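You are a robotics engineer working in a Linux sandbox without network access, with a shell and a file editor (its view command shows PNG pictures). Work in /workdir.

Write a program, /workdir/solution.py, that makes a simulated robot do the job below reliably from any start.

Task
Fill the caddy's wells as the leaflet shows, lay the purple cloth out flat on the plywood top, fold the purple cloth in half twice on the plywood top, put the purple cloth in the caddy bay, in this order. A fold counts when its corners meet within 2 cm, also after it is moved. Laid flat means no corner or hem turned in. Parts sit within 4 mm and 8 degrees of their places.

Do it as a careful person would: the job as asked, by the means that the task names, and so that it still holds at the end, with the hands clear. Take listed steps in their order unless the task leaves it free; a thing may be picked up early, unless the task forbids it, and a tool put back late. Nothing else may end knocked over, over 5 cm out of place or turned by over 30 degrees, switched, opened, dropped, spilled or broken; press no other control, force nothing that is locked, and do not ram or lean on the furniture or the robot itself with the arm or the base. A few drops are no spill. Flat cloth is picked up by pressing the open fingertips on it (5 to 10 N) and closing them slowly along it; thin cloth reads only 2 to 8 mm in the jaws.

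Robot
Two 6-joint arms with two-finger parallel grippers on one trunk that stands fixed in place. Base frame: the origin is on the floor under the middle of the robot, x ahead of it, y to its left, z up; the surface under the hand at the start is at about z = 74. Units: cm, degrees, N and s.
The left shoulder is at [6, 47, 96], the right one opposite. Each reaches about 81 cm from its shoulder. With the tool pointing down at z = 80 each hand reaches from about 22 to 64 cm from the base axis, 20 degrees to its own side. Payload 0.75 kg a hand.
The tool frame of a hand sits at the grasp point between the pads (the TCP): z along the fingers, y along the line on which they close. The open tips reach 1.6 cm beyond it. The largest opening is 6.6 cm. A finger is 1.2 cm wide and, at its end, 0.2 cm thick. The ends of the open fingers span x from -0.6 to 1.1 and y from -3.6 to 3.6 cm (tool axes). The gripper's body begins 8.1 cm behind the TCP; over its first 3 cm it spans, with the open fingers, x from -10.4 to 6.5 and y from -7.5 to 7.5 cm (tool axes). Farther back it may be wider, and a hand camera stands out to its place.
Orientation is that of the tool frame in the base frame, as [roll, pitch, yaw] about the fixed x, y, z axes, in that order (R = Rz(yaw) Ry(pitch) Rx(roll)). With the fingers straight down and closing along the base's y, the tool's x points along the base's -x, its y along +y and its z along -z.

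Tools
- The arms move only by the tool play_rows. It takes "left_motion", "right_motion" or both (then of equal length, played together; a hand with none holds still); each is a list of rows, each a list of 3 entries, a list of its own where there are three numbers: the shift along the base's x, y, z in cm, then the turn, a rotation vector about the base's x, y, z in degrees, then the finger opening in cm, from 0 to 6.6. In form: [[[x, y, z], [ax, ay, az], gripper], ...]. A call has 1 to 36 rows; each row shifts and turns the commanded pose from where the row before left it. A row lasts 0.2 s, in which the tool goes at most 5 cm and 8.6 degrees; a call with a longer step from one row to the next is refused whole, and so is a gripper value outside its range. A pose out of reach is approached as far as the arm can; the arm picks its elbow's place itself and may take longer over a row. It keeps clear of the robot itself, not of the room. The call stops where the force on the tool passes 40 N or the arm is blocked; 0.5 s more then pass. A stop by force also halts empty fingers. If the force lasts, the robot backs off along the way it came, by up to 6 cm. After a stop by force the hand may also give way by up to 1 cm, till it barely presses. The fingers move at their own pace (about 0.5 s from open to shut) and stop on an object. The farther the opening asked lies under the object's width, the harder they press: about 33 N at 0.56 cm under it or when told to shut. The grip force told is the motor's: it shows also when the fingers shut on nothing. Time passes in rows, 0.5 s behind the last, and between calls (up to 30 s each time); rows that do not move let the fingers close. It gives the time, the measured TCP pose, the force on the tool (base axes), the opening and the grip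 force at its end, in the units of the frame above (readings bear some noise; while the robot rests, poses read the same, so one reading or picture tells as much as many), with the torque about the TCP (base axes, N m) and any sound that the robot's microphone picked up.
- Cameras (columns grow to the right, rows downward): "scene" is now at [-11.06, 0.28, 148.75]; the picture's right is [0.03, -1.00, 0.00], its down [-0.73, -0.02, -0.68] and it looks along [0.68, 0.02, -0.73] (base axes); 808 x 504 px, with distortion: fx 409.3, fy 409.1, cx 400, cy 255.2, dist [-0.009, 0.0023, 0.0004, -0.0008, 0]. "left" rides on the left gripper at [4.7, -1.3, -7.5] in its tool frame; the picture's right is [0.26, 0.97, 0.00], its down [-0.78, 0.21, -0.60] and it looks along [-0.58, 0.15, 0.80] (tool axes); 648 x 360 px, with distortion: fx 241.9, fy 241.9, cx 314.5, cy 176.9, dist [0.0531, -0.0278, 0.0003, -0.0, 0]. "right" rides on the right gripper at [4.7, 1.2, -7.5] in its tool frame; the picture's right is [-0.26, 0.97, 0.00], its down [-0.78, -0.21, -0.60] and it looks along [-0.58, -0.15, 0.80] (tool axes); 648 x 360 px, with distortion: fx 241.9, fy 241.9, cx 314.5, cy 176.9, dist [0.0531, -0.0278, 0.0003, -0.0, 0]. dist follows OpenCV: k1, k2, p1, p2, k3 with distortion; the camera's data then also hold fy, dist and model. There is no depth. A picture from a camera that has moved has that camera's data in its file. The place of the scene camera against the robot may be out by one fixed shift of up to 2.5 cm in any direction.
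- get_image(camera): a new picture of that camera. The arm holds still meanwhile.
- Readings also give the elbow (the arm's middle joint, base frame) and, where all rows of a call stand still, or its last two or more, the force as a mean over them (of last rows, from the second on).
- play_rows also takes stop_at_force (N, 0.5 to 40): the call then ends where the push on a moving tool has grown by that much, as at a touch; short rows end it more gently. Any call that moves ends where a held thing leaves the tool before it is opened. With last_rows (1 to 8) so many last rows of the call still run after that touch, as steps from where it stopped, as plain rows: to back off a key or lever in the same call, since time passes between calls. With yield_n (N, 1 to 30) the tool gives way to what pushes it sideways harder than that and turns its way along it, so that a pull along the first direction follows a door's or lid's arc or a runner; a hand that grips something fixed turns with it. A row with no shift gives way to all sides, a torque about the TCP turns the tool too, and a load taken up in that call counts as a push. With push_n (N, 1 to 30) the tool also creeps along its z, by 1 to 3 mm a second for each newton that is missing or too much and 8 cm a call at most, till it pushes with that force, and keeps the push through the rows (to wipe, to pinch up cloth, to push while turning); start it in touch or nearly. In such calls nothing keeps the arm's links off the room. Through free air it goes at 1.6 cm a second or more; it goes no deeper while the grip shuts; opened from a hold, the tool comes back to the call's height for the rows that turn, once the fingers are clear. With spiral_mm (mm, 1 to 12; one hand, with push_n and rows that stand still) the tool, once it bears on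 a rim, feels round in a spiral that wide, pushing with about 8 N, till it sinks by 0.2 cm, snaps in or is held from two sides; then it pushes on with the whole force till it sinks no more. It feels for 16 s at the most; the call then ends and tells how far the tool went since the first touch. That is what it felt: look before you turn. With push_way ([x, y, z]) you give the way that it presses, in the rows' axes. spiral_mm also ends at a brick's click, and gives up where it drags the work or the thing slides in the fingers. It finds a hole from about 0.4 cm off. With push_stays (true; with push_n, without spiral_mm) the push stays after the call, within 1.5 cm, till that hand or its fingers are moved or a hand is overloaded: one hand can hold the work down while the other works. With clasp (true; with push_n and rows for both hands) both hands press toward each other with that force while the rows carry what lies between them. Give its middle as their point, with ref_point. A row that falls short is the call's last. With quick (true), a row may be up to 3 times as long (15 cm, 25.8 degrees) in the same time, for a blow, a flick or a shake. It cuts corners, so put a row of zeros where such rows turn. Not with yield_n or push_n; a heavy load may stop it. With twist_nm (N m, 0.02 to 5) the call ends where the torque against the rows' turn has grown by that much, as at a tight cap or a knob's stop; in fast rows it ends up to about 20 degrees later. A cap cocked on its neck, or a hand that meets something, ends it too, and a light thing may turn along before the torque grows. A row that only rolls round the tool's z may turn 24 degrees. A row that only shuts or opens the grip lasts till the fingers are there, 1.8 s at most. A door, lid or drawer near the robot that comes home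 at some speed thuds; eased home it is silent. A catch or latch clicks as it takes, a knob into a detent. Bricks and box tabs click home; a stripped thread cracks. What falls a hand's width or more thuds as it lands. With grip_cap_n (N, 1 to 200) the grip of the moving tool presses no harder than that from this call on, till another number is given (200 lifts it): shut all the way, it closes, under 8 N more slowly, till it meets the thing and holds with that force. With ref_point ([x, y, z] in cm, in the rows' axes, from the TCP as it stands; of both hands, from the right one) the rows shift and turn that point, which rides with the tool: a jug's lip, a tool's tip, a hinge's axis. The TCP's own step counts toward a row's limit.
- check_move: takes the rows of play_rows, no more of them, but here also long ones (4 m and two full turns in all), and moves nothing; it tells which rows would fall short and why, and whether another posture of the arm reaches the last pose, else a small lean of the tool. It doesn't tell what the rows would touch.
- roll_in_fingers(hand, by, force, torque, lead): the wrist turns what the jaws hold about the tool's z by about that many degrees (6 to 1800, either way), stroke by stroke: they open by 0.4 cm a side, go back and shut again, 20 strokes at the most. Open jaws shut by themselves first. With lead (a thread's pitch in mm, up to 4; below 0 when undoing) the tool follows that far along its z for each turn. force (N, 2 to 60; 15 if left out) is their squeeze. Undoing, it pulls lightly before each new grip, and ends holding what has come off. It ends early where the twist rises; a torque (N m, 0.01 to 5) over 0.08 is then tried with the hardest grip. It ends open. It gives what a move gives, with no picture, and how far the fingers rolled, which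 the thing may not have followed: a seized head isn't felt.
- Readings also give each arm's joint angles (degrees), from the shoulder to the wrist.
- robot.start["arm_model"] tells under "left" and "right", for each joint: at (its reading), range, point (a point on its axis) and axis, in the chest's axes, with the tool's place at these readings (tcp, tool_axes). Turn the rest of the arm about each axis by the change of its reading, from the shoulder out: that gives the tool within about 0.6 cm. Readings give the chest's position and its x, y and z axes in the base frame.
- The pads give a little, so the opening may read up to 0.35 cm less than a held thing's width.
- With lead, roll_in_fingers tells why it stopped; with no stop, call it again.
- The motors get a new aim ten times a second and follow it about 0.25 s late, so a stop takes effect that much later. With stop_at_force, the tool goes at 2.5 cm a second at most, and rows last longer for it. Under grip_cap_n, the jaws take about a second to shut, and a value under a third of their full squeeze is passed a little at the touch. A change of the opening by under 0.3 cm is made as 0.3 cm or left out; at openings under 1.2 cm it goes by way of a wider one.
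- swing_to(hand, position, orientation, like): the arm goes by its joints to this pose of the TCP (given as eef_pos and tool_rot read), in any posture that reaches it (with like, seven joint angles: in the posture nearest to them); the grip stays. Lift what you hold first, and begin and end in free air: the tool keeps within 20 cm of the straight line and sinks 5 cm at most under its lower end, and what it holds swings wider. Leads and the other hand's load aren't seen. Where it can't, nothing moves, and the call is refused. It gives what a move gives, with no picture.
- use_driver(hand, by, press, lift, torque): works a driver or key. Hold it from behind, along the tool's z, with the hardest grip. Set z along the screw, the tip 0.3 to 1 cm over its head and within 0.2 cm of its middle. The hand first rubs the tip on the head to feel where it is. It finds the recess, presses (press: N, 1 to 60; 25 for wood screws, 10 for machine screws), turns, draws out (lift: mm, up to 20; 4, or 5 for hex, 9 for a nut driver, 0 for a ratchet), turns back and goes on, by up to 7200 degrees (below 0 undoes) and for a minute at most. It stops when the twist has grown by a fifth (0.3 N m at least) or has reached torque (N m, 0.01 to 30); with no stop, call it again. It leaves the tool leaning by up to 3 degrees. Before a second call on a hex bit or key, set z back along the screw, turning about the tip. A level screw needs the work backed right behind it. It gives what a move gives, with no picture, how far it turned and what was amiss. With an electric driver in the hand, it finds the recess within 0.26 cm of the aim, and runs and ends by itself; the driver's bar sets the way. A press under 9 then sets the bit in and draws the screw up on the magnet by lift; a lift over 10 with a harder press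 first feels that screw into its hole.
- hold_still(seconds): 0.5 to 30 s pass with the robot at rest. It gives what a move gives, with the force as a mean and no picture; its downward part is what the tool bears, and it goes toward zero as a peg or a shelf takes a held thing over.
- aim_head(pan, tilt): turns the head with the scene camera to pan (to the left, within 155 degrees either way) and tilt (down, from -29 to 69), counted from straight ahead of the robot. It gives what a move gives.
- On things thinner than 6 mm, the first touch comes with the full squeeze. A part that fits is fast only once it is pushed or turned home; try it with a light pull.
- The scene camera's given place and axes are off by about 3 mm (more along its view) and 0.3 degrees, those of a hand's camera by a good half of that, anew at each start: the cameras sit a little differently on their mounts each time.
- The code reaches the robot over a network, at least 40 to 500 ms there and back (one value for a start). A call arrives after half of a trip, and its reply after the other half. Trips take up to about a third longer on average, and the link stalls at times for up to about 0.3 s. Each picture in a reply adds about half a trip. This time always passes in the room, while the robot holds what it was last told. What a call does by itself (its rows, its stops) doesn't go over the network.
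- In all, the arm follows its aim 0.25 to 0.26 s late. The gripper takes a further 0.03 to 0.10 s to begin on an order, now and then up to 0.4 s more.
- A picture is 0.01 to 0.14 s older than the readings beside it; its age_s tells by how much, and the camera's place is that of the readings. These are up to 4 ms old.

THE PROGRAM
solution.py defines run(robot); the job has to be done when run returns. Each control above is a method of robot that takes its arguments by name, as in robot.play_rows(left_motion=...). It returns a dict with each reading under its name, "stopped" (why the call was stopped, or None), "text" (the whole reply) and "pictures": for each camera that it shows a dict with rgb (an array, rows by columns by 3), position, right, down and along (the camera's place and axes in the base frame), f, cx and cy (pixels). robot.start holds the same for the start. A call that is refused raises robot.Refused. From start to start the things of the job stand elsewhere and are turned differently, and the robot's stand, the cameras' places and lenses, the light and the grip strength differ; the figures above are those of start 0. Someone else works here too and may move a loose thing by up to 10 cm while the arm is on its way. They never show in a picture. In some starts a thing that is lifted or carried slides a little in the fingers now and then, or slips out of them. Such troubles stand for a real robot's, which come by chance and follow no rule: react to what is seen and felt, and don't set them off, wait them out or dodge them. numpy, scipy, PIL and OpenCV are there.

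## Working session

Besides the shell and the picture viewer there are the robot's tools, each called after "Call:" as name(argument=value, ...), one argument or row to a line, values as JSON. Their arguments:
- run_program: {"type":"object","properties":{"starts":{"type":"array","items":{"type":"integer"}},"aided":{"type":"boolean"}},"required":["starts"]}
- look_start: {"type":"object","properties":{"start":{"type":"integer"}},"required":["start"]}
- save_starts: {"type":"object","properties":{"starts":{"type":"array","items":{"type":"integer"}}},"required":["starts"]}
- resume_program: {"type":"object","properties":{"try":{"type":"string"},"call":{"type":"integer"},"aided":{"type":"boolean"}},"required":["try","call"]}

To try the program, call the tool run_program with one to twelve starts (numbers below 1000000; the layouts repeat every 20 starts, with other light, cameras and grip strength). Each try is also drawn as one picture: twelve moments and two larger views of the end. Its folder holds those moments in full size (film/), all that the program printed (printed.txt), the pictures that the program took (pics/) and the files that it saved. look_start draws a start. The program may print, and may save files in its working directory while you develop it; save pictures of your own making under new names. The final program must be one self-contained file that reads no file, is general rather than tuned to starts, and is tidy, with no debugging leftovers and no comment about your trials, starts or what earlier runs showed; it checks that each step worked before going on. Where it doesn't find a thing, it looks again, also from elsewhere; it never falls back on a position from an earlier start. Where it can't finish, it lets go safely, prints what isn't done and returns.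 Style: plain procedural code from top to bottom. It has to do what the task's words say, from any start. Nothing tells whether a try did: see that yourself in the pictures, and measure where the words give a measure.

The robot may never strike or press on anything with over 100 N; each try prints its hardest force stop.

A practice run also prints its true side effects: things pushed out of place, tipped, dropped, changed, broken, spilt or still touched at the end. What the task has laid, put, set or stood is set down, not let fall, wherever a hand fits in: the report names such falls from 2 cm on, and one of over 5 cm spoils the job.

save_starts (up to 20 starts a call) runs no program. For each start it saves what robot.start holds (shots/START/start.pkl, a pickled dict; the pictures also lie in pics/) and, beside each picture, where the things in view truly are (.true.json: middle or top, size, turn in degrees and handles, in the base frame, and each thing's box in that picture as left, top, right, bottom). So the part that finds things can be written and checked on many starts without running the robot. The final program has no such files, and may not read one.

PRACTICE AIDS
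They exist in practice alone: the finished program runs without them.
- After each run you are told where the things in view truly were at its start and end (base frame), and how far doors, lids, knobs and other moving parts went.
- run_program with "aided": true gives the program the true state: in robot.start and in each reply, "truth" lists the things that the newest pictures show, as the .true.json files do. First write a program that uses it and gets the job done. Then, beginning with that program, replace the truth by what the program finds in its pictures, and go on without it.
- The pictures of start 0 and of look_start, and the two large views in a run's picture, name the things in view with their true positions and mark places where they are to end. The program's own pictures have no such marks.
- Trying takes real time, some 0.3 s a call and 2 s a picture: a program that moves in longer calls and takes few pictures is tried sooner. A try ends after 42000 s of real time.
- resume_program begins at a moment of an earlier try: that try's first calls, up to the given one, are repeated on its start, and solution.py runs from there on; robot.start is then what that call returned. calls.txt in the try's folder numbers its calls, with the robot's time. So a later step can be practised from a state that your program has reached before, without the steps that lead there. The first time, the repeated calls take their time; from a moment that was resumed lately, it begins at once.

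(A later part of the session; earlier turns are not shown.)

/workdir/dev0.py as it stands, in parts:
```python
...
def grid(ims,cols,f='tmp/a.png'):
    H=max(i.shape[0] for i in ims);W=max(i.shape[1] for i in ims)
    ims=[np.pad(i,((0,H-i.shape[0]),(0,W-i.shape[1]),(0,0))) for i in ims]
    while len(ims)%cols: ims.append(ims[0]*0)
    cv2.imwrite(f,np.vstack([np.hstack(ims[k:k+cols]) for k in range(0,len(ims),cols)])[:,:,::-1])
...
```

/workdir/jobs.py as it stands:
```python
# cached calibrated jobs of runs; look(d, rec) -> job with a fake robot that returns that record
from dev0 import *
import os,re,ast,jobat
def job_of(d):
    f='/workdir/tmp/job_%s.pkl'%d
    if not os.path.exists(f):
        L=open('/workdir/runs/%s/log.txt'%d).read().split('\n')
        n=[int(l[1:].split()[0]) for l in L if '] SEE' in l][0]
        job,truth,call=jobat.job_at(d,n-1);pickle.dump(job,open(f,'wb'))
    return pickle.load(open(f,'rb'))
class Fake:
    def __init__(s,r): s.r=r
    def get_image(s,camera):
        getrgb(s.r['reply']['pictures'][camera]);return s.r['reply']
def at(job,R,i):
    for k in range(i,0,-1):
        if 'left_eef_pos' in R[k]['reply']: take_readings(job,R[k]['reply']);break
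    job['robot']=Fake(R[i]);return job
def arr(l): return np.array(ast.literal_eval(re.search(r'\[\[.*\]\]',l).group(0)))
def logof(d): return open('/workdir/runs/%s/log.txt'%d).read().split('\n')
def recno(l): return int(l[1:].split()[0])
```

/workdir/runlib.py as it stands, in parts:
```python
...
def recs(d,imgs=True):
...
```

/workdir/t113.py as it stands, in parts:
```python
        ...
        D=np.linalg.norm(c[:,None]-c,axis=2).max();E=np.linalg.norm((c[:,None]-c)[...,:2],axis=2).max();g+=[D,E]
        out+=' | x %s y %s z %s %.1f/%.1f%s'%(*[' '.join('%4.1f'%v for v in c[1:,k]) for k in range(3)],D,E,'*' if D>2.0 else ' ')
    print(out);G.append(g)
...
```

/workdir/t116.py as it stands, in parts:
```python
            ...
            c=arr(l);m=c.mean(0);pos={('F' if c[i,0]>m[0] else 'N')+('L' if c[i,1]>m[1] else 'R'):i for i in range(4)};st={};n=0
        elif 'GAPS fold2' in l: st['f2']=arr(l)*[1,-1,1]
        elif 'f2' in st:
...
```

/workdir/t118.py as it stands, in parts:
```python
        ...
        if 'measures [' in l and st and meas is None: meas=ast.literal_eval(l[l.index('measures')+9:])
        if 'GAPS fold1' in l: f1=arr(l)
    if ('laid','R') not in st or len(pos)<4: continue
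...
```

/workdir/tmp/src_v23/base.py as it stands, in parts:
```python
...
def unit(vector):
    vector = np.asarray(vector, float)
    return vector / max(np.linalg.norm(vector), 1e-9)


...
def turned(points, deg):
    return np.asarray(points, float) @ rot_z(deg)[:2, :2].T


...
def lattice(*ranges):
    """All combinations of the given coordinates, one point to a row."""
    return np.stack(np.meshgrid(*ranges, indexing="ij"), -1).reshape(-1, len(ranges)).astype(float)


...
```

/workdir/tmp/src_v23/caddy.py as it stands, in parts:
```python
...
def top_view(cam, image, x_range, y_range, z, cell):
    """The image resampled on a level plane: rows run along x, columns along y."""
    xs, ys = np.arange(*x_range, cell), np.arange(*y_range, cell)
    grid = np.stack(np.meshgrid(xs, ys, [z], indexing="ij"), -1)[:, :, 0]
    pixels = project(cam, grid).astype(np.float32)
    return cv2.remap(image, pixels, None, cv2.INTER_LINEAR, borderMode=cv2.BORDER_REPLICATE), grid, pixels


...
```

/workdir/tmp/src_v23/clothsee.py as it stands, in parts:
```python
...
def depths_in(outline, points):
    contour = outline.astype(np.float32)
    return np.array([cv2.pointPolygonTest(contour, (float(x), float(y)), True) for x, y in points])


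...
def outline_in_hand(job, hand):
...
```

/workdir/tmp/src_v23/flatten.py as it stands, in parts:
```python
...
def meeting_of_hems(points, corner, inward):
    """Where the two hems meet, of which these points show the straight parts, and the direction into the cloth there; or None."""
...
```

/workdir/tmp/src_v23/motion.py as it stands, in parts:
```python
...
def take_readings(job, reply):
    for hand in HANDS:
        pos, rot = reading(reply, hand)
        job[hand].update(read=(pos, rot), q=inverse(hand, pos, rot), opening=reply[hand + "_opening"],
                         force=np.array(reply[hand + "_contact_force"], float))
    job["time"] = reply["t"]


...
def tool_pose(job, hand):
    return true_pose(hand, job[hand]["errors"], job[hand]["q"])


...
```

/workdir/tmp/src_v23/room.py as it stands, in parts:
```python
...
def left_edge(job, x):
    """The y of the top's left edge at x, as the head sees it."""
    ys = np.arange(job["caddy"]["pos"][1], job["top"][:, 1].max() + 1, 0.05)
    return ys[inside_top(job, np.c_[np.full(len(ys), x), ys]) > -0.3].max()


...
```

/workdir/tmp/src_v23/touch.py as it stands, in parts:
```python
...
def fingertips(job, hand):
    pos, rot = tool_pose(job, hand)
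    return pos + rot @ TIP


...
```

```bash
cd /workdir && cat /tmp/jobs.out; ls tmp/job_064* tmp/job_058* 2>/dev/null | wc -l; cat > t120.py <<'EOF'
# felt height of the left fingertips in all presses
from jobs import *
import glob
for d in sorted(sum([glob.glob('runs/%s_start*'%r) for r in sys.argv[1:]],[])):
    d=d[5:]
    if not os.path.exists('tmp/job_%s.pkl'%d): continue
    job=job_of(d);R=recs('runs/'+d,False);out={}
    for i,r in enumerate(R):
        a=r['args']
        if 'push_n' in a and 'left_motion' in a and not r['reply']['stopped']:
            take_readings(job,r['reply']);pos,rot=tool_pose(job,'left');tip=fingertips(job,'left');op=job['left']['opening']
            h=tip[2]-0.5*abs(rot[2,0])-74
            out.setdefault(a['push_n'],[]).append('%.2f(%d,%d%s)'%(h,tip[0],tip[1]-left_edge(job,tip[0]),'' if rot[2,2]<-.97 else ' t%d'%np.degrees(np.arccos(-rot[2,2]))))
    print(d)
    for k in sorted(out): print('  ',k,' '.join(out[k][:16]))
EOF
sleep 120; python3 t120.py 064
```

```text
14
064_start200
   6 0.06(54,-25) 0.24(35,-12) -0.03(60,-12) 0.24(46,-57) 0.06(58,-12) 0.26(35,-59) 0.16(47,-49) 0.16(52,-17) 0.25(40,-13) 0.16(27,-60) -0.10(66,-5) 0.06(41,-58) 0.21(33,-11) -0.02(51,-54) -0.04(65,-13) 0.19(28,-41)
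   8 0.02(52,-27) 0.04(52,-25) 0.08(45,-8) 0.12(45,-6) -0.02(61,-23) -0.03(64,-24) 0.21(36,-12) 0.26(35,-10)
   10 0.18(36,-34)
   12 0.17(45,-3) 0.17(44,-2) 0.20(44,-2) 0.24(35,-5) 0.28(35,-4) 0.22(35,-5) 0.24(35,-5) 0.33(36,-17) 0.30(35,-16) 0.33(35,-11) 0.32(35,-10) 0.34(35,-5) 0.36(35,-4) 0.32(35,-4) 0.36(35,-5)
064_start201
   6 0.25(50,-28) 0.29(39,-19) 0.24(49,-60) 0.06(65,-6) 0.32(33,-59) 0.20(51,-9) 0.28(42,-58)
   8 0.19(54,-33) 0.21(56,-31) 0.29(34,-58) 0.31(33,-60) 0.29(38,-12) 0.31(36,-10) 0.18(61,-33) 0.17(63,-33)
   10 0.29(43,-32)
   12 0.30(40,-5) 0.34(40,-4) 0.41(40,-17) 0.41(39,-16) 0.41(39,-11) 0.37(40,-10) 0.45(40,-5) 0.44(40,-4)
064_start203
   6 0.58(45,-36) 0.53(40,-21) 0.51(35,-59) 0.76(64,-9) 0.57(27,-54) 0.55(65,-6 t15) 0.61(27,-60) 0.53(65,-5 t15) 0.62(32,-45) 0.55(65,-6) 0.57(36,-53) 0.72(37,-4) 0.45(65,-35) 0.58(32,-47) 0.79(41,-6) 0.44(65,-28)
   8 0.60(46,-22) 0.62(47,-20) 0.71(36,-12) 0.76(34,-10) 0.51(59,-32) 0.52(61,-34) 0.60(38,-34) 0.62(36,-36)
   10 0.65(32,-33)
   12 0.71(47,-2) 0.74(46,-2) 0.76(46,-4) 0.82(35,-5) 0.82(35,-4) 0.98(36,-17) 1.01(35,-16) 1.01(36,-11) 0.97(36,-10) 1.11(36,-5) 1.07(36,-4) 1.00(36,-4)
064_start205
   6 0.48(43,-29) 0.52(40,-17) 0.39(56,-8) 0.48(32,-60) 0.30(62,-5) 0.46(33,-56) 0.26(66,-9) 0.51(28,-33) 0.45(51,-8) 0.38(47,-31) 0.46(28,-60) 0.41(49,-10) 0.48(27,-60)
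   8 0.38(46,-34) 0.40(48,-33) 0.30(50,-56) 0.28(52,-58) 0.54(34,-13) 0.57(32,-11) 0.49(34,-34) 0.52(33,-37)
   10 0.52(32,-33)
   12 0.44(47,-2) 0.48(47,-2) 0.49(47,-4) 0.58(36,-5) 0.60(35,-4) 0.66(36,-17) 0.66(35,-16) 0.65(35,-11) 0.62(35,-10) 0.66(35,-5) 0.69(35,-4)
064_start207
   6 0.62(42,-39) 0.78(36,-20) 0.74(58,-10) 0.56(38,-58) 0.82(41,-4) 0.53(67,-34) 0.49(53,-50) 0.87(28,-5) 0.55(67,-26) 0.73(32,-29) 0.34(48,0 t17) -0.23(48,-1 t17) 0.58(46,-40) 0.31(48,0 t17) -0.24(48,-1 t17) 0.56(47,-40)
   8 0.69(61,-11) 0.72(63,-9) 0.76(41,-15) 0.86(38,-14) 0.69(64,-23) 0.79(66,-23) 0.77(40,-12) 0.74(40,-9)
   10 0.72(33,-31)
   12 0.85(48,-1) 0.86(47,0) 0.88(47,-1) 0.83(49,-1) 0.86(48,0) 0.93(48,0) 0.84(50,-1) 0.87(49,0) 0.92(49,-1) 0.86(51,-1) 0.86(50,0) 0.92(50,-1) 0.83(51,-1) 0.86(50,0) 0.91(50,0) 0.87(47,-1)
064_start208
   6 0.33(51,-32) 0.11(61,-9) 0.29(34,-13) 0.49(49,-56) -0.05(64,-5) 0.35(34,-28) 0.26(52,-56) 0.07(47,-5) 0.16(61,-44) 0.38(39,-59) 0.09(51,-8) -0.41(50,-1 t17) -0.92(50,-3 t17) 0.31(48,-42) 0.37(36,-55) 0.24(56,-56)
   8 0.07(57,-11) 0.13(60,-10) 0.26(37,-12) 0.21(36,-10) 0.12(60,-32) 0.18(63,-34) 0.37(40,-35) 0.38(38,-37) 0.08(52,-10) 0.12(52,-7)
   10 0.33(41,-31)
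   12 0.08(51,-3) 0.10(50,-2) 0.14(50,-3) 0.23(37,-5) 0.24(37,-4) 0.41(37,-17) 0.37(37,-16) 0.36(37,-11) 0.35(37,-10) 0.36(37,-5) 0.34(37,-4)
064_start209
   6 -0.11(54,-35) 0.22(33,-11) -0.08(58,-5) 0.17(34,-57) -0.09(64,-5) 0.13(40,-59) 0.15(39,-4) 0.12(47,-38) 0.27(29,-52) 0.03(51,-9) 0.14(40,-53) 0.23(27,-58)
   8 0.14(42,-12) 0.12(41,-9) -0.05(61,-22) -0.05(64,-21) 0.05(51,-41) 0.06(52,-44) 0.23(36,-33) 0.29(34,-35)
   10 0.18(39,-31)
   12 0.06(47,-2) 0.05(47,-2) 0.11(46,-4) 0.20(35,-5) 0.20(35,-4) 0.32(36,-17) 0.31(35,-16) 0.30(35,-11) 0.26(35,-10) 0.35(36,-5) 0.31(36,-4) 0.29(35,-4) 0.32(35,-4)
064_start211
   6 0.52(48,-24) 0.23(58,-18) 0.35(35,-10) 0.40(46,-58) 0.08(66,-6) 0.45(36,-60) 0.30(41,-4) 0.41(54,-39) 0.23(57,-8) 0.21(57,-51) 0.40(37,-6) 0.26(50,-39) 0.41(30,-59) 0.18(64,-24) 0.19(58,-5) 0.37(33,-50)
   8 0.14(61,-14) 0.10(64,-13) 0.33(41,-14) 0.35(40,-12) 0.11(63,-34) 0.15(65,-36) 0.31(42,-37) 0.31(41,-39)
   10 0.32(42,-32)
   12 0.26(50,-2) 0.24(49,-2) 0.26(49,-4) 0.25(50,-3) 0.30(49,-2) 0.32(49,-4) 0.43(37,-5) 0.40(37,-4) 0.45(38,-17) 0.47(37,-16) 0.48(38,-11) 0.45(38,-10) 0.50(37,-5) 0.50(37,-4)
064_start214
   6 0.12(54,-30) 0.34(37,-14) 0.01(59,-7) 0.37(42,-61) -0.10(63,-5) 0.25(36,-26) 0.30(34,-58)
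   8 0.14(44,-11) 0.21(42,-10) 0.20(48,-32) 0.22(47,-34) -0.02(59,-9) -0.00(61,-8) 0.05(61,-30) 0.01(64,-32)
   10 0.27(39,-32)
   12 0.26(36,-5) 0.23(36,-4) 0.43(36,-17) 0.46(35,-16) 0.40(35,-11) 0.32(35,-10) 0.38(36,-5) 0.37(35,-4) 0.36(35,-4) 0.42(35,-5)
064_start215
   6 0.46(45,-37) 0.28(53,-5) 0.54(34,-9) 0.23(36,-61) 0.33(67,-7) 0.43(33,-41) 0.35(68,-10) 0.30(30,-49) 0.44(53,-9) 0.33(33,-47) 0.48(42,-6) 0.27(34,-51) 0.38(65,-9) 0.41(31,-29) 0.28(48,-42) 0.01(43,0 t17)
   8 0.35(52,-24) 0.37(54,-22) 0.41(44,-10) 0.47(44,-7) 0.46(43,-7) 0.47(43,-5) 0.31(46,-39) 0.33(46,-41)
   10 0.41(37,-29)
   12 0.52(43,-2) 0.53(42,0) 0.54(42,-1) 0.50(43,-2) 0.55(43,-1) 0.54(43,-2) 0.53(43,-2) 0.55(42,-1) 0.54(42,-1) 0.57(36,-5) 0.59(35,-4) 0.64(36,-17) 0.65(35,-16) 0.62(35,-11) 0.60(35,-10) 0.69(36,-5)
064_start217
   6 0.48(54,-37) 0.73(42,-15) 0.48(62,-12) 0.70(44,-60) 0.39(66,-5) 0.57(34,-19) 0.03(53,0 t17) -0.56(53,-2 t17) 0.50(52,-42) 0.57(34,-10) 0.51(46,-56) 0.55(35,-59)
   8 0.45(55,-8) 0.50(55,-6) 0.55(37,-22) 0.73(35,-21) 0.48(51,-40) 0.48(51,-42) 0.49(63,-26) 0.50(65,-27)
   10 0.52(43,-32)
   12 0.55(54,-3) 0.60(53,-1) 0.61(53,-1) 0.62(39,-5) 0.65(39,-4) 0.69(39,-17) 0.70(39,-16) 0.72(39,-11) 0.68(39,-10) 0.75(39,-5) 0.74(39,-4)
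064_start218
   6 0.37(48,-29) 0.43(34,-18) 0.47(39,-58) 0.09(66,-5) 0.47(30,-53) 0.03(67,-10) 0.39(35,-21) 0.31(47,-39) 0.49(28,-59)
   8 0.17(58,-15) 0.19(60,-14) 0.40(38,-15) 0.44(36,-13) 0.45(36,-37) 0.48(35,-39) 0.26(58,-37) 0.22(61,-38)
   10 0.43(36,-33)
   12 0.30(48,-2) 0.32(47,-2) 0.32(47,-3) 0.45(36,-5) 0.46(36,-4) 0.55(36,-17) 0.55(35,-16) 0.55(36,-11) 0.51(36,-11) 0.55(35,-5) 0.54(35,-4)
```

```bash
cd /workdir && for d in runs/064_start* runs/058_start*; do grep -E "CURLING|FAULT" $d/log.txt | grep -A1 -B1 CURLING | grep -v "^--" | sed -E 's/force \[[^]]*\]//; s/\[[0-9 ]*\] //; s/ \[[01], .*//; s/CURLING outer \[[0-9.]*,/[/' | awk -v d=${d:14} '{printf "%s | ", $0} END{if(NR)print d}' | fold -w 1000 | cut -c1-900; done
```

```text
FAULT 0 1.27 | [ 0.67, -0.78]  corner [-0.28, 1.85, -5.8] edge err -0.15 | [ 0.4, -1.86]  corner [-1.16, 0.55, -3.1] edge err -0.15 | FAULT 0 0.39 | 200
FAULT 0 0.97 | [ 0.64, -0.1]  corner [0.65, 1.05, -6.1] edge err 0.95 | [ 0.21, -1.2]  corner [0.13, 1.15, -3.0] edge err 0.95 | FAULT 0 2.02 | [ 0.48, -0.08]  corner [0.63, -0.05, -6.5] edge err 0.95 | [ 0.25, -1.2]  corner [0.08, 1.05, -3.1] edge err 0.95 | FAULT 0 2.06 | [ 0.47, -0.09]  corner [0.66, 0.05, -6.6] edge err 0.85 | [ 0.12, -1.17]  corner [0.14, 1.15, -2.8] edge err 0.85 | FAULT 0 1.91 | [ 0.63, -0.07]  corner [0.51, -0.05, -6.7] edge err 0.95 | [ 0.21, -1.16]  corner [-0.3, 0.75, -3.5] edge err 0.95 | FAULT 0 1.84 | [ 0.56, -0.08]  corner [0.7, 0.15, -7.1] edge err 0.85 | [ 0.32, -1.19]  corner [-0.31, 1.05, -3.2] edge err 0.85 | FAULT 0 1.87 | [ 0.58, -0.08]  corner [0.58, 0.15, -6.8] edge err 0.95 | [ 0.1, -1.18]  corner [-0.35, 0.55, -3.6] edge err 0.95 | FAULT 0 1.82 | 207
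FAULT 0 3.13 | [ 0.7, -0.85]  corner [0.71, 0.95, -4.2] edge err -0.35 | [ 0.61, -1.89]  corner [0.17, 0.35, -2.1] edge err -0.35 | FAULT 0 0.27 | 208
FAULT 2 3.67 | [ 0.6, -0.41]  corner [-0.7, -0.4, -0.9] edge err 0.5 | [ -0.14, -1.5]  corner [-0.32, -0.4, -1.1] edge err 0.5 | FAULT 2 1.32 | [ 0.61, -0.41]  corner [-0.28, -0.3, -1.4] edge err 0.5 | [ -0.13, -1.52]  corner [-0.57, -0.9, 0.3] edge err 0.5 | FAULT 2 0.3 | FAULT 3 3.1 | [ 0.77, -0.38]  corner [-1.72, 0.5, -5.9] edge err 0.4 | [ 0.03, -1.48]  corner [-1.24, -0.3, -6.1] edge err 0.4 | FAULT 3 0.33 | 215
FAULT 1 1.95 | [ 0.69, -0.39]  corner [0.5, -0.8, -4.2] edge err 0.5 | [ 0.48, -1.51]  corner [0.18, -0.4, -2.0] edge err 0.5 | FAULT 1 0.37 | 217
FAULT 2 -44.0 | [ 0.65, -0.43]  corner [-1.47, 2.25, -5.4] edge err 0.35 | [ 0.22, -1.5]  corner [-1.74, 1.95, -2.4] edge err 0.35 | FAULT 2 -50.0 | [ 0.96, -0.38]  corner [-1.22, 1.25, -6.7] edge err 0.35 | [ 0.26, -1.49]  corner [-1.37, 0.75, -4.8] edge err 0.35 | FAULT 0 -59.0 | [ 0.85, -0.48]  corner [1.1, 1.5, -4.7] edge err 0.6 | [ 0.38, -1.55]  corner [-0.45, 0.0, -1.7] edge err 0.6 | FAULT None 84.0 | FAULT 2 60.0 | [ 0.65, -0.45]  corner [-0.12, 1.5, -4.3] edge err 0.4 | [ 0.07, -1.43]  corner [-0.54, -0.4, -2.6] edge err 0.4 | FAULT None -89.0 | 165
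FAULT 3 -44.0 | [ 1.08, -0.86]  corner [1.59, 2.3, -5.2] edge err -0.0 | [ 0.73, -1.88]  corner [0.46, 0.1, -3.3] edge err -0.0 | FAULT None -180.0 | 168
FAULT 3 -36.0 | [ 0.88, -0.88]  corner [-0.78, 0.9, -5.0] edge err -0.3 | [ 0.39, -1.93]  corner [-1.34, 0.4, -2.0] edge err -0.3 | FAULT None -173.0 | 169
FAULT 0 -66.0 | [ 0.82, -0.58]  corner [1.86, -0.65, -3.3] edge err 0.45 | [ 0.69, -1.68]  corner [1.13, 0.15, -1.4] edge err 0.45 | FAULT None 80.0 | 171
FAULT 1 167.0 | [ 0.57, -0.61]  corner [-0.26, 1.4, -4.3] edge err 0.1 | [ 0.27, -1.73]  corner [0.01, 0.9, -2.1] edge err 0.1 | FAULT 1 2.0 | [ 0.5, -0.62]  corner [0.29, 1.0, -4.2] edge err 0.1 | [ 0.25, -1.73]  corner [0.03, 0.9, -2.9] edge err 0.1 | FAULT 1 0.0 | [ 0.67, -0.62]  corner [0.09, 1.1, -4.7] edge err 0.1 | [ 0.27, -1.76]  corner [0.1, 0.9, -2.2] edge err 0.1 | FAULT 1 0.0 | [ 0.68, -0.61]  corner [0.18, 0.9, -4.5] edge err 0.1 | [ 0.31, -1.75]  corner [0.31, 0.6, -2.7] edge err 0.1 | FAULT None -1.0 | 172
FAULT 0 -316.0 | [ 0.61, -0.41]  corner [0.17, -0.05, -3.1] edge err 0.55 | [ 0.01, -1.48]  corner [0.13, -0.45, -2.0] edge err 0.55 | FAULT 0 88.0 | [ 0.63, -0.38]  corner [0.02, -0.55, -4.1] edge err 0.55 | [ 0.11, -1.48]  corner [0.07, -0.45, -2.8] edge err 0.55 | FAULT None 87.0 | 175
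FAULT 2 -27.0 | [ 0.7, -0.7]  corner [-0.35, 1.1, -5.5] edge err 0.0 | [ 0.33, -1.79]  corner [-0.64, 0.1, -2.9] edge err 0.0 | FAULT None -88.0 | 180
FAULT 0 46.0 | [ 0.71, -0.76]  corner [0.17, 0.05, -3.0] edge err 0.05 | [ 0.55, -1.9]  corner [0.3, 0.05, -2.1] edge err 0.05 | FAULT 0 80.0 | [ 0.76, -0.77]  corner [-0.82, 0.15, -2.3] edge err -0.05 | [ 0.57, -1.91]  corner [-0.31, 0.15, -0.1] edge err -0.05 | FAULT None 89.0 | 181
```

```bash
cd /workdir && cat > t121.py <<'EOF'
# notch at the open corners of the strip against the true gaps
from jobs import *
import glob
def notch(outline,seen,corner,inward):
    met=meeting_of_hems(outline[seen],corner,inward)
    if met is None: return np.nan,np.nan,np.nan
    c,inw=met;local=turned(outline-c,45-inw)
    g=lattice(np.arange(.15,3,.1),np.arange(.15,3,.1));out=depths_in(local,g)<0
    near=np.linalg.norm(local,axis=1)
    return near.min(),out.sum()*.01,seen[near<3].mean()
for d in sorted(sum([glob.glob('runs/%s_start*'%r) for r in sys.argv[1:]],[])):
    d=d[5:]
    if not os.path.exists('tmp/job_%s.pkl'%d): continue
    job=job_of(d);R=recs('runs/'+d,False);L=logof(d);f1=None
    for l in L:
        if 'GAPS fold1' in l: f1=arr(l)
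        if 'STRIP' in l and 'array' in l:
            i=recno(l);at(job,R,i);outline,seen,cam=outline_in_hand(job,'left')
            box=eval(l[l.index('STRIP')+6:],{'array':np.array,'np':np});m,yaw,size=box
            o=f1[np.argsort(f1[:,1])];out=d
            for s,p in ((-1,o[:2]),(1,o[2:])):
                n=notch(outline,seen,m+turned(size/2*[1,s],yaw),yaw+180+45*s)
                e=p[1]-p[0];e=e*np.sign(e[0])
                out+=' | true dx %4.1f out %4.1f dz %.1f  short %.2f area %.2f seen %.1f'%(e[0],s*e[1],abs(e[2]),*n)
            print(out,size.round(1))
EOF
python3 t121.py 044 045 058 064
```

```text
044_start140 | true dx  0.1 out  0.0 dz 0.3  short 0.23 area 0.03 seen 0.5 | true dx  1.2 out  1.5 dz 0.3  short 0.12 area 0.00 seen 0.1 [15.3 30. ]
044_start141 | true dx  0.3 out -0.1 dz 0.0  short 0.87 area 1.60 seen 0.5 | true dx  0.9 out  0.1 dz 0.0  short 0.57 area 0.37 seen 0.2 [15.1 30.3]
044_start141 | true dx  0.3 out  0.8 dz 1.2  short 0.29 area 0.29 seen 0.3 | true dx  0.5 out -0.1 dz 0.2  short 0.16 area 0.00 seen 0.1 [15.3 30.3]
044_start141 | true dx  0.4 out  0.4 dz 0.3  short 0.17 area 0.00 seen 0.3 | true dx  0.6 out -0.2 dz 0.8  short 0.21 area 0.01 seen 0.1 [15.1 30.2]
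044_start142 | true dx  0.4 out -0.8 dz 0.9  short 0.65 area 0.38 seen 0.4 | true dx  0.5 out  0.4 dz 0.3  short 0.19 area 0.44 seen 0.2 [15.4 30.2]
044_start143 | true dx  1.2 out -0.1 dz 0.0  short 0.26 area 0.03 seen 0.4 | true dx  0.3 out -0.2 dz 0.1  short 0.38 area 0.09 seen 0.3 [15.4 30.3]
044_start144 | true dx  0.6 out  0.5 dz 0.5  short 0.13 area 0.08 seen 0.7 | true dx  0.6 out -0.4 dz 0.1  short 0.42 area 0.09 seen 0.3 [15.2 30.1]
044_start145 | true dx  2.5 out -0.3 dz 0.0  short 0.59 area 0.96 seen 0.7 | true dx  0.4 out  0.1 dz 0.3  short 0.23 area 0.02 seen 0.2 [15.5 30.4]
044_start146 | true dx  0.3 out  0.1 dz 0.1  short 0.24 area 0.13 seen 0.3 | true dx  0.7 out  0.2 dz 0.0  short 0.49 area 0.40 seen 0.2 [15.1 30.2]
044_start147 | true dx  0.1 out -0.2 dz 0.5  short 0.67 area 1.53 seen 0.3 | true dx  0.8 out -0.1 dz 0.0  short 0.35 area 0.17 seen 0.2 [15.3 30.2]
044_start148 | true dx  0.3 out  0.2 dz 0.1  short 0.31 area 0.19 seen 0.4 | true dx  0.7 out -0.3 dz 0.1  short 0.12 area 0.00 seen 0.2 [15.2 30.2]
044_start149 | true dx  0.2 out -0.4 dz 0.7  short 0.25 area 0.03 seen 0.4 | true dx  0.7 out  0.3 dz 0.3  short 0.11 area 0.03 seen 0.2 [14.7 30.3]
044_start150 | true dx  0.1 out  0.0 dz 0.3  short 0.16 area 0.00 seen 0.2 | true dx  0.9 out -0.5 dz 1.2  short 0.11 area 0.00 seen 0.2 [15.1 30. ]
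045_start152 | true dx  0.7 out  0.5 dz 0.2  short 0.81 area 0.99 seen 0.5 | true dx  0.5 out -0.6 dz 0.1  short 0.52 area 0.15 seen 0.2 [15.  30.5]
045_start153 | true dx  0.1 out -0.1 dz 0.3  short 0.33 area 0.26 seen 0.3 | true dx  0.5 out  0.0 dz 0.1  short 0.32 area 0.04 seen 0.3 [15.2 29.9]
045_start154 | true dx  2.6 out  0.4 dz 0.2  short 0.16 area 0.00 seen 0.5 | true dx  0.6 out -0.4 dz 0.1  short 0.51 area 0.25 seen 0.1 [15.1 29.9]
045_start155 | true dx  0.1 out -0.2 dz 0.1  short 0.80 area 1.09 seen 0.4 | true dx  1.1 out  1.7 dz 0.0  short 0.56 area 0.57 seen 0.3 [15.3 30.4]
045_start156 | true dx  0.0 out -0.0 dz 0.0  short 0.49 area 0.83 seen 0.4 | true dx  0.6 out  0.1 dz 0.1  short 0.11 area 0.00 seen 0.3 [14.9 30. ]
045_start157 | true dx  0.3 out -0.1 dz 0.6  short 0.35 area 0.29 seen 0.4 | true dx  0.2 out -0.2 dz 0.0  short 0.76 area 1.08 seen 0.2 [15. 30.]
045_start158 | true dx  1.8 out  1.7 dz 0.2  short 0.38 area 0.49 seen 0.4 | true dx  0.5 out -0.4 dz 0.1  short 0.56 area 0.22 seen 0.2 [15.2 30. ]
045_start159 | true dx  0.4 out  0.2 dz 0.2  short 0.58 area 1.08 seen 0.4 | true dx  0.4 out -0.2 dz 0.2  short 0.71 area 0.87 seen 0.1 [15.2 30.1]
058_start165 | true dx  0.2 out -0.5 dz 0.3  short nan area nan seen nan | true dx  0.7 out  0.0 dz 0.4  short 0.41 area 0.86 seen 0.1 [15.4 30. ]
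058_start168 | true dx  0.7 out -0.6 dz 0.0  short 0.92 area 1.51 seen 0.4 | true dx  0.3 out  0.2 dz 0.7  short 0.09 area 0.01 seen 0.1 [15.3 30.3]
058_start169 | true dx  0.3 out -0.0 dz 0.4  short 0.69 area 1.04 seen 0.5 | true dx  0.3 out -0.2 dz 0.5  short 0.17 area 0.21 seen 0.2 [15.4 30.2]
058_start171 | true dx  0.9 out  0.8 dz 0.2  short 0.61 area 1.23 seen 0.9 | true dx  0.5 out  0.5 dz 0.1  short 0.39 area 0.44 seen 0.3 [15.3 30.3]
058_start172 | true dx  0.1 out  0.7 dz 1.1  short 0.52 area 0.23 seen 0.3 | true dx  0.6 out  0.2 dz 0.3  short 0.41 area 0.75 seen 0.1 [15.2 30.2]
058_start174 | true dx  1.2 out -0.5 dz 0.2  short 0.88 area 1.13 seen 0.4 | true dx  0.6 out -0.6 dz 0.2  short 0.37 area 0.08 seen 0.1 [15.1 30.3]
058_start177 | true dx  0.3 out  0.6 dz 0.0  short 0.15 area 0.00 seen 0.3 | true dx  0.8 out -0.6 dz 0.4  short 0.26 area 0.04 seen 0.3 [15.2 30.2]
058_start178 | true dx  0.6 out -0.5 dz 0.1  short 0.70 area 0.60 seen 0.5 | true dx  0.1 out -1.0 dz 1.1  short 0.59 area 0.55 seen 0.0 [15.2 30.3]
058_start180 | true dx  0.6 out -0.5 dz 0.1  short 0.79 area 0.51 seen 0.6 | true dx  0.2 out -0.6 dz 0.1  short 0.47 area 0.14 seen 0.1 [15.1 30.5]
058_start183 | true dx  0.6 out  0.4 dz 0.1  short 0.41 area 0.53 seen 0.4 | true dx  0.6 out -0.3 dz 0.0  short 0.60 area 0.29 seen 0.2 [15.3 30.5]
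064_start200 | true dx  1.3 out -0.9 dz 0.0  short nan area nan seen nan | true dx  1.2 out -1.2 dz 0.6  short 0.95 area 0.93 seen 0.2 [15.1 30.5]
064_start201 | true dx  0.1 out -0.2 dz 0.6  short 0.68 area 0.95 seen 0.5 | true dx  0.1 out -0.5 dz 0.4  short 0.53 area 0.88 seen 0.2 [15.2 30.2]
064_start203 | true dx  1.9 out -1.5 dz 0.1  short 1.84 area 4.30 seen 0.6 | true dx  1.0 out  0.9 dz 0.4  short 0.36 area 0.56 seen 0.1 [15.3 31. ]
064_start205 | true dx  0.1 out  0.3 dz 0.2  short 0.36 area 0.19 seen 0.4 | true dx  0.3 out -0.7 dz 0.3  short 0.89 area 1.59 seen 0.3 [15.3 30.1]
064_start207 | true dx  0.3 out  0.2 dz 0.1  short 0.88 area 1.75 seen 0.3 | true dx  0.2 out  1.1 dz 0.9  short 1.39 area 2.59 seen 0.1 [15.2 30.3]
064_start208 | true dx  0.3 out  0.1 dz 0.2  short 0.28 area 0.02 seen 0.4 | true dx  0.4 out -0.5 dz 1.0  short 0.73 area 1.34 seen 0.1 [15.3 30.2]
064_start209 | true dx  0.3 out  0.2 dz 0.2  short 0.37 area 0.23 seen 0.4 | true dx  0.0 out  0.0 dz 0.0  short 1.24 area 2.84 seen 0.2 [15.5 30.3]
064_start211 | true dx  0.0 out -0.0 dz 0.0  short 0.67 area 0.96 seen 0.7 | true dx  0.2 out -0.6 dz 0.7  short 0.74 area 1.32 seen 0.2 [15.1 30.2]
064_start214 | true dx  0.1 out -0.3 dz 0.4  short 0.69 area 1.30 seen 0.3 | true dx  0.3 out -0.4 dz 0.5  short 0.57 area 0.93 seen 0.2 [15.3 30.2]
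064_start215 | true dx  0.1 out  0.1 dz 0.2  short 0.46 area 0.25 seen 0.2 | true dx  0.1 out -0.3 dz 0.2  short 0.72 area 0.64 seen 0.0 [15.3 30.3]
064_start217 | true dx  0.0 out -0.0 dz 0.0  short 0.97 area 1.90 seen 0.6 | true dx  0.3 out -0.6 dz 0.2  short 0.83 area 1.19 seen 0.2 [15.1 30.2]
064_start218 | true dx  0.1 out  0.7 dz 0.8  short 0.24 area 0.01 seen 0.4 | true dx  0.0 out  0.0 dz 0.0  short 0.84 area 1.75 seen 0.2 [15.3 30.2]
```

```bash
cd /workdir && cat > t121.py <<'EOF'
# notch at the open corners of the strip against the true gaps
from jobs import *
import glob
def notch(outline,corner,inward):
    local=turned(outline-corner,-inward)
    k=np.argmin(np.linalg.norm(local,axis=1));p=np.roll(local,18-k,0)[:37]
    best=(0,0)
    for a in range(len(p)):
        for b in range(a+4,min(a+18,len(p))):
            c=p[b]-p[a];n=turned(unit(c),90)
            if n[0]<0.88: continue
            best=max(best,(((p[a:b]-p[a])@n).max(),np.linalg.norm(c)))
    return best
ims=[]
for d in sorted(sum([glob.glob('runs/%s_start*'%r) for r in sys.argv[1:]],[])):
    d=d[5:]
    if not os.path.exists('tmp/job_%s.pkl'%d): continue
    job=job_of(d);R=recs('runs/'+d,False);L=logof(d);f1=None
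    for l in L:
        if 'GAPS fold1' in l: f1=arr(l)
        if 'STRIP' in l and 'array' in l:
            i=recno(l);at(job,R,i);outline,seen,cam=outline_in_hand(job,'left')
            box=eval(l[l.index('STRIP')+6:],{'array':np.array,'np':np});m,yaw,size=box
            o=f1[np.argsort(f1[:,1])];out=d
            for s,p in ((-1,o[:2]),(1,o[2:])):
                c=m+turned(size/2*[1,s],yaw);n=notch(outline,c,yaw+180+45*s)
                e=p[1]-p[0];e=e*np.sign(e[0]+1e-6)
                out+=' | true dx %4.1f out %4.1f dz %.1f  depth %.2f chord %.2f'%(e[0],s*e[1],abs(e[2]),*n)
                im=top_view(cam,cam['rgb'],(c[0]-5,c[0]+3),(c[1]-4,c[1]+4),74.2,.05)[0][::-1,::-1].copy()
                im=np.clip(im*(170/max(np.percentile(im.mean(2),80),1)),0,255).astype(np.uint8)
                cv2.putText(im,'%s %.1f,%.1f'%(d[-3:],e[0],s*e[1]),(3,12),0,.42,(255,255,255),1);cv2.putText(im,'%.2f %.1f'%n,(3,26),0,.42,(255,255,255),1);ims.append(im)
            print(out,size.round(1))
grid(ims,10)
EOF
python3 t121.py 058 064
```

```text
058_start165 | true dx  0.2 out -0.5 dz 0.3  depth 0.00 chord 3.76 | true dx  0.7 out  0.0 dz 0.4  depth 0.00 chord 3.44 [15.4 30. ]
058_start168 | true dx  0.7 out -0.6 dz 0.0  depth 0.19 chord 0.89 | true dx  0.3 out  0.2 dz 0.7  depth 0.00 chord 3.58 [15.3 30.3]
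058_start169 | true dx  0.3 out -0.0 dz 0.4  depth 0.01 chord 3.53 | true dx  0.3 out -0.2 dz 0.5  depth 0.00 chord 3.32 [15.4 30.2]
058_start171 | true dx  0.9 out  0.8 dz 0.2  depth 0.11 chord 3.71 | true dx  0.5 out  0.5 dz 0.1  depth 0.00 chord 3.69 [15.3 30.3]
058_start172 | true dx  0.1 out  0.7 dz 1.1  depth 0.00 chord 3.77 | true dx  0.6 out  0.2 dz 0.3  depth 0.00 chord 3.55 [15.2 30.2]
058_start174 | true dx  1.2 out -0.5 dz 0.2  depth 0.27 chord 1.33 | true dx  0.6 out -0.6 dz 0.2  depth 0.02 chord 0.98 [15.1 30.3]
058_start177 | true dx  0.3 out  0.6 dz 0.0  depth 0.00 chord 3.51 | true dx  0.8 out -0.6 dz 0.4  depth 0.10 chord 1.21 [15.2 30.2]
058_start178 | true dx  0.6 out -0.5 dz 0.1  depth 0.10 chord 0.92 | true dx  0.1 out -1.0 dz 1.1  depth 0.00 chord 3.71 [15.2 30.3]
058_start180 | true dx  0.6 out -0.5 dz 0.1  depth 0.10 chord 0.92 | true dx  0.2 out -0.6 dz 0.1  depth 0.07 chord 0.97 [15.1 30.5]
058_start183 | true dx  0.6 out  0.4 dz 0.1  depth 0.00 chord 3.52 | true dx  0.6 out -0.3 dz 0.0  depth 0.00 chord 3.70 [15.3 30.5]
064_start200 | true dx  1.3 out -0.9 dz 0.0  depth 0.36 chord 1.28 | true dx  1.2 out -1.2 dz 0.6  depth 0.32 chord 1.57 [15.1 30.5]
064_start201 | true dx  0.1 out -0.2 dz 0.6  depth 0.00 chord 3.68 | true dx  0.1 out -0.5 dz 0.4  depth 0.00 chord 3.61 [15.2 30.2]
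064_start203 | true dx  1.9 out -1.5 dz 0.1  depth 0.75 chord 2.43 | true dx  1.0 out  0.9 dz 0.4  depth 0.00 chord 3.36 [15.3 31. ]
064_start205 | true dx  0.1 out  0.3 dz 0.2  depth 0.01 chord 2.30 | true dx  0.3 out -0.7 dz 0.3  depth 0.11 chord 1.97 [15.3 30.1]
064_start207 | true dx  0.3 out  0.2 dz 0.1  depth 0.02 chord 3.53 | true dx  0.2 out  1.1 dz 0.9  depth 0.12 chord 2.22 [15.2 30.3]
064_start208 | true dx  0.3 out  0.1 dz 0.2  depth 0.01 chord 2.53 | true dx  0.4 out -0.5 dz 1.0  depth 0.00 chord 3.58 [15.3 30.2]
064_start209 | true dx  0.3 out  0.2 dz 0.2  depth 0.00 chord 3.52 | true dx  0.0 out  0.8 dz 0.2  depth 0.26 chord 2.13 [15.5 30.3]
064_start211 | true dx  0.0 out -0.6 dz 0.6  depth 0.00 chord 3.57 | true dx  0.2 out -0.6 dz 0.7  depth 0.00 chord 3.70 [15.1 30.2]
064_start214 | true dx  0.1 out -0.3 dz 0.4  depth 0.00 chord 3.72 | true dx  0.3 out -0.4 dz 0.5  depth 0.00 chord 3.55 [15.3 30.2]
064_start215 | true dx  0.1 out  0.1 dz 0.2  depth 0.05 chord 2.11 | true dx  0.1 out -0.3 dz 0.2  depth 0.00 chord 3.72 [15.3 30.3]
064_start217 | true dx  0.0 out -0.1 dz 0.2  depth 0.01 chord 2.38 | true dx  0.3 out -0.6 dz 0.2  depth 0.13 chord 1.70 [15.1 30.2]
064_start218 | true dx  0.1 out  0.7 dz 0.8  depth 0.00 chord 3.41 | true dx  0.0 out  0.2 dz 0.3  depth 0.13 chord 1.46 [15.3 30.2]
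```

View /workdir/tmp/a.png

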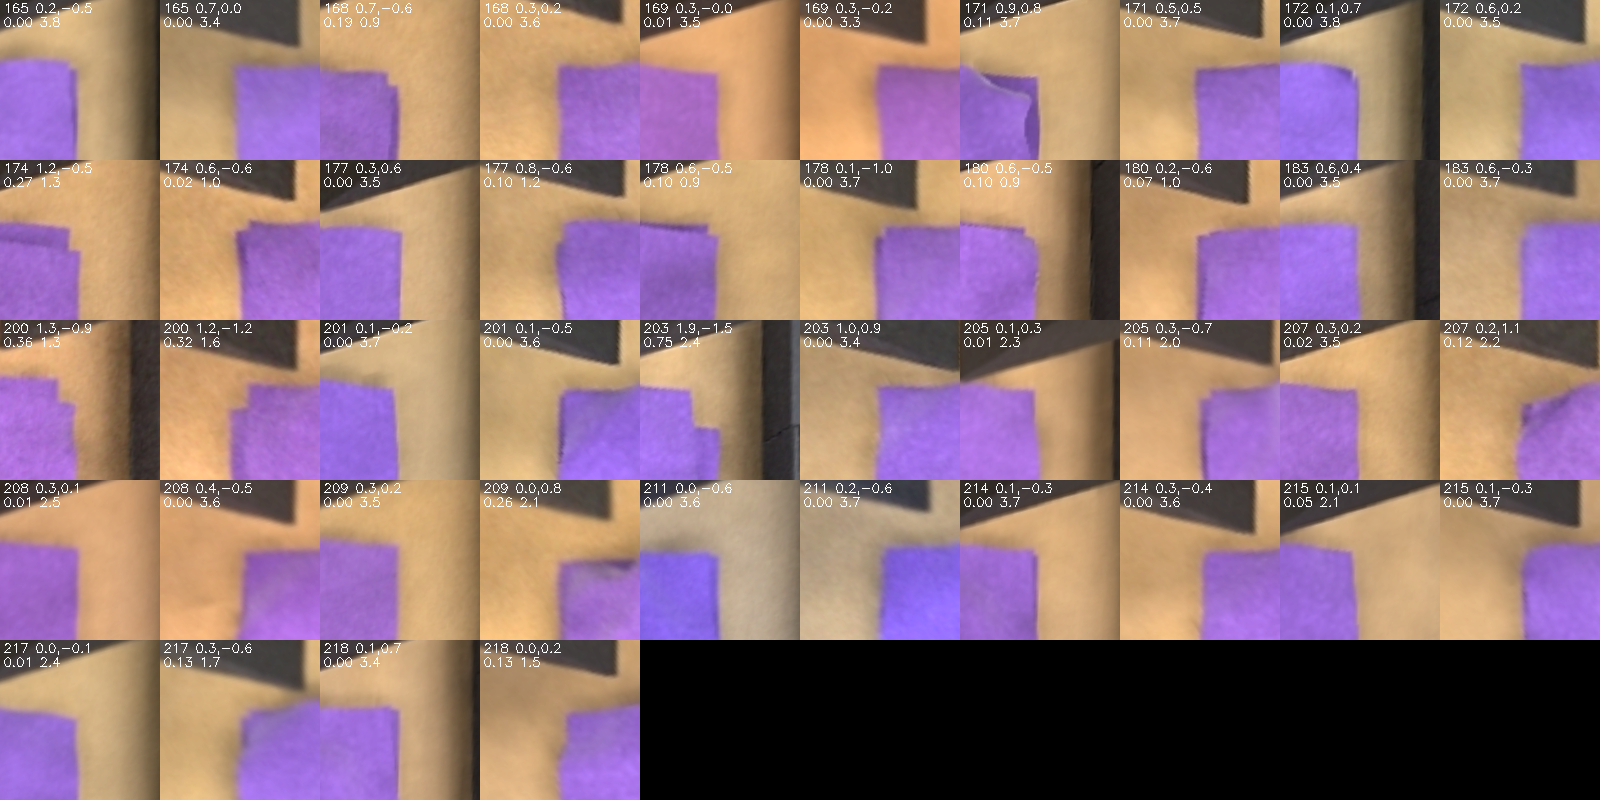

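```bash
cd /workdir && cat > t122.py <<'EOF'
# packet after fold 2: measured size, notch, true gaps
from jobs import *
import glob
exec(open('t121.py').read().split('ims=[]')[0].split('import glob')[1])
ims=[]
for d in sorted(sum([glob.glob('runs/%s_start*'%r) for r in sys.argv[1:]],[])):
    d=d[5:]
    if not os.path.exists('tmp/job_%s.pkl'%d): continue
    job=job_of(d);R=recs('runs/'+d,False);L=logof(d);box=None
    for l in L:
        if '] box (' in l: box=eval(l[l.index('box')+4:l.rindex(')')+1],{'array':np.array,'np':np});i=recno(l)
        if 'GAPS fold2' in l and box is not None and box[2][1]<22:
            c4=arr(l);D=np.linalg.norm(c4[:,None]-c4,axis=2).max();E=np.linalg.norm((c4[:,None]-c4)[...,:2],axis=2).max()
            at(job,R,i);outline,seen,cam=outline_in_hand(job,'left');m,yaw,size=box
            c=m+turned(size/2*[1,-1],yaw);n=notch(outline,c,yaw+135)
            print(d,'gap %.1f/%.1f'%(D,E),'span',np.ptp(c4,axis=0).round(1),'size',size.round(1),'notch %.2f %.1f'%n)
            im=top_view(cam,cam['rgb'],(m[0]-10,m[0]+10),(m[1]-10,m[1]+10),74.3,.08)[0][::-1,::-1].copy()
            im=np.clip(im*(170/max(np.percentile(im.mean(2),80),1)),0,255).astype(np.uint8)
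            cv2.putText(im,'%s %.1f/%.1f'%(d[-3:],D,E),(3,12),0,.42,(255,255,255),1);ims.append(im)
grid(ims,6)
EOF
python3 t122.py 058 064
```

```text
058_start165 gap 2.0/2.0 span [1.5 1.4 0.6] size [15.5 15.6] notch 0.03 1.2
058_start168 gap 1.8/1.5 span [1.2 1.3 0.9] size [15.3 15.3] notch 0.02 1.0
058_start169 gap 1.9/1.1 span [0.7 0.9 1.7] size [15.6 15.6] notch 0.00 3.6
058_start171 gap 2.3/1.3 span [0.7 1.1 2.3] size [15.7 14.9] notch 0.00 3.5
058_start172 gap 1.0/0.7 span [0.6 0.6 0.9] size [15.4 15.2] notch 0.00 3.6
058_start174 gap 1.5/1.5 span [1.4 0.5 0.5] size [15.2 15.3] notch 0.14 1.5
058_start177 gap 1.7/1.2 span [0.7 1.  1.4] size [15.6 15.6] notch 0.00 3.4
058_start178 gap 2.1/2.1 span [1.9 1.4 0.1] size [15.1 15.4] notch 0.05 1.8
058_start180 gap 1.3/0.8 span [0.7 0.5 1. ] size [15.  15.3] notch 0.00 3.4
058_start183 gap 1.6/1.6 span [0.7 1.5 0.5] size [15.3 15.8] notch 0.00 3.6
064_start200 gap 2.9/2.6 span [1.8 1.9 1.3] size [15.2 15.5] notch 0.28 2.4
064_start201 gap 1.3/1.2 span [0.4 1.1 1. ] size [15.3 15.5] notch 0.00 3.5
064_start203 gap 2.7/2.7 span [2.1 2.7 0.8] size [15.8 14.5] notch 0.00 3.5
064_start205 gap 1.2/1.2 span [0.2 1.2 0.5] size [15.6 15.6] notch 0.00 3.8
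064_start207 gap 4.1/3.6 span [0.9 3.6 1.8] size [15.5 17.2] notch 0.16 3.7
064_start208 gap 1.8/0.6 span [0.5 0.6 1.7] size [15.5 15.5] notch 0.03 0.9
064_start209 gap 0.7/0.4 span [0.3 0.2 0.7] size [15.6 15.5] notch 0.00 3.8
064_start211 gap 1.2/1.2 span [0.5 1.2 0.3] size [15.6 15.3] notch 0.00 3.8
064_start214 gap 1.4/0.7 span [0.6 0.4 1.3] size [15.  15.2] notch 0.00 3.7
064_start215 gap 1.3/1.3 span [0.6 1.1 0.6] size [15.9 15.9] notch 0.01 1.6
064_start217 gap 1.2/0.7 span [0.4 0.6 1.1] size [15.4 15.7] notch 0.00 3.5
064_start218 gap 1.1/0.5 span [0.4 0.4 1.1] size [15.4 15.2] notch 0.00 3.6
```

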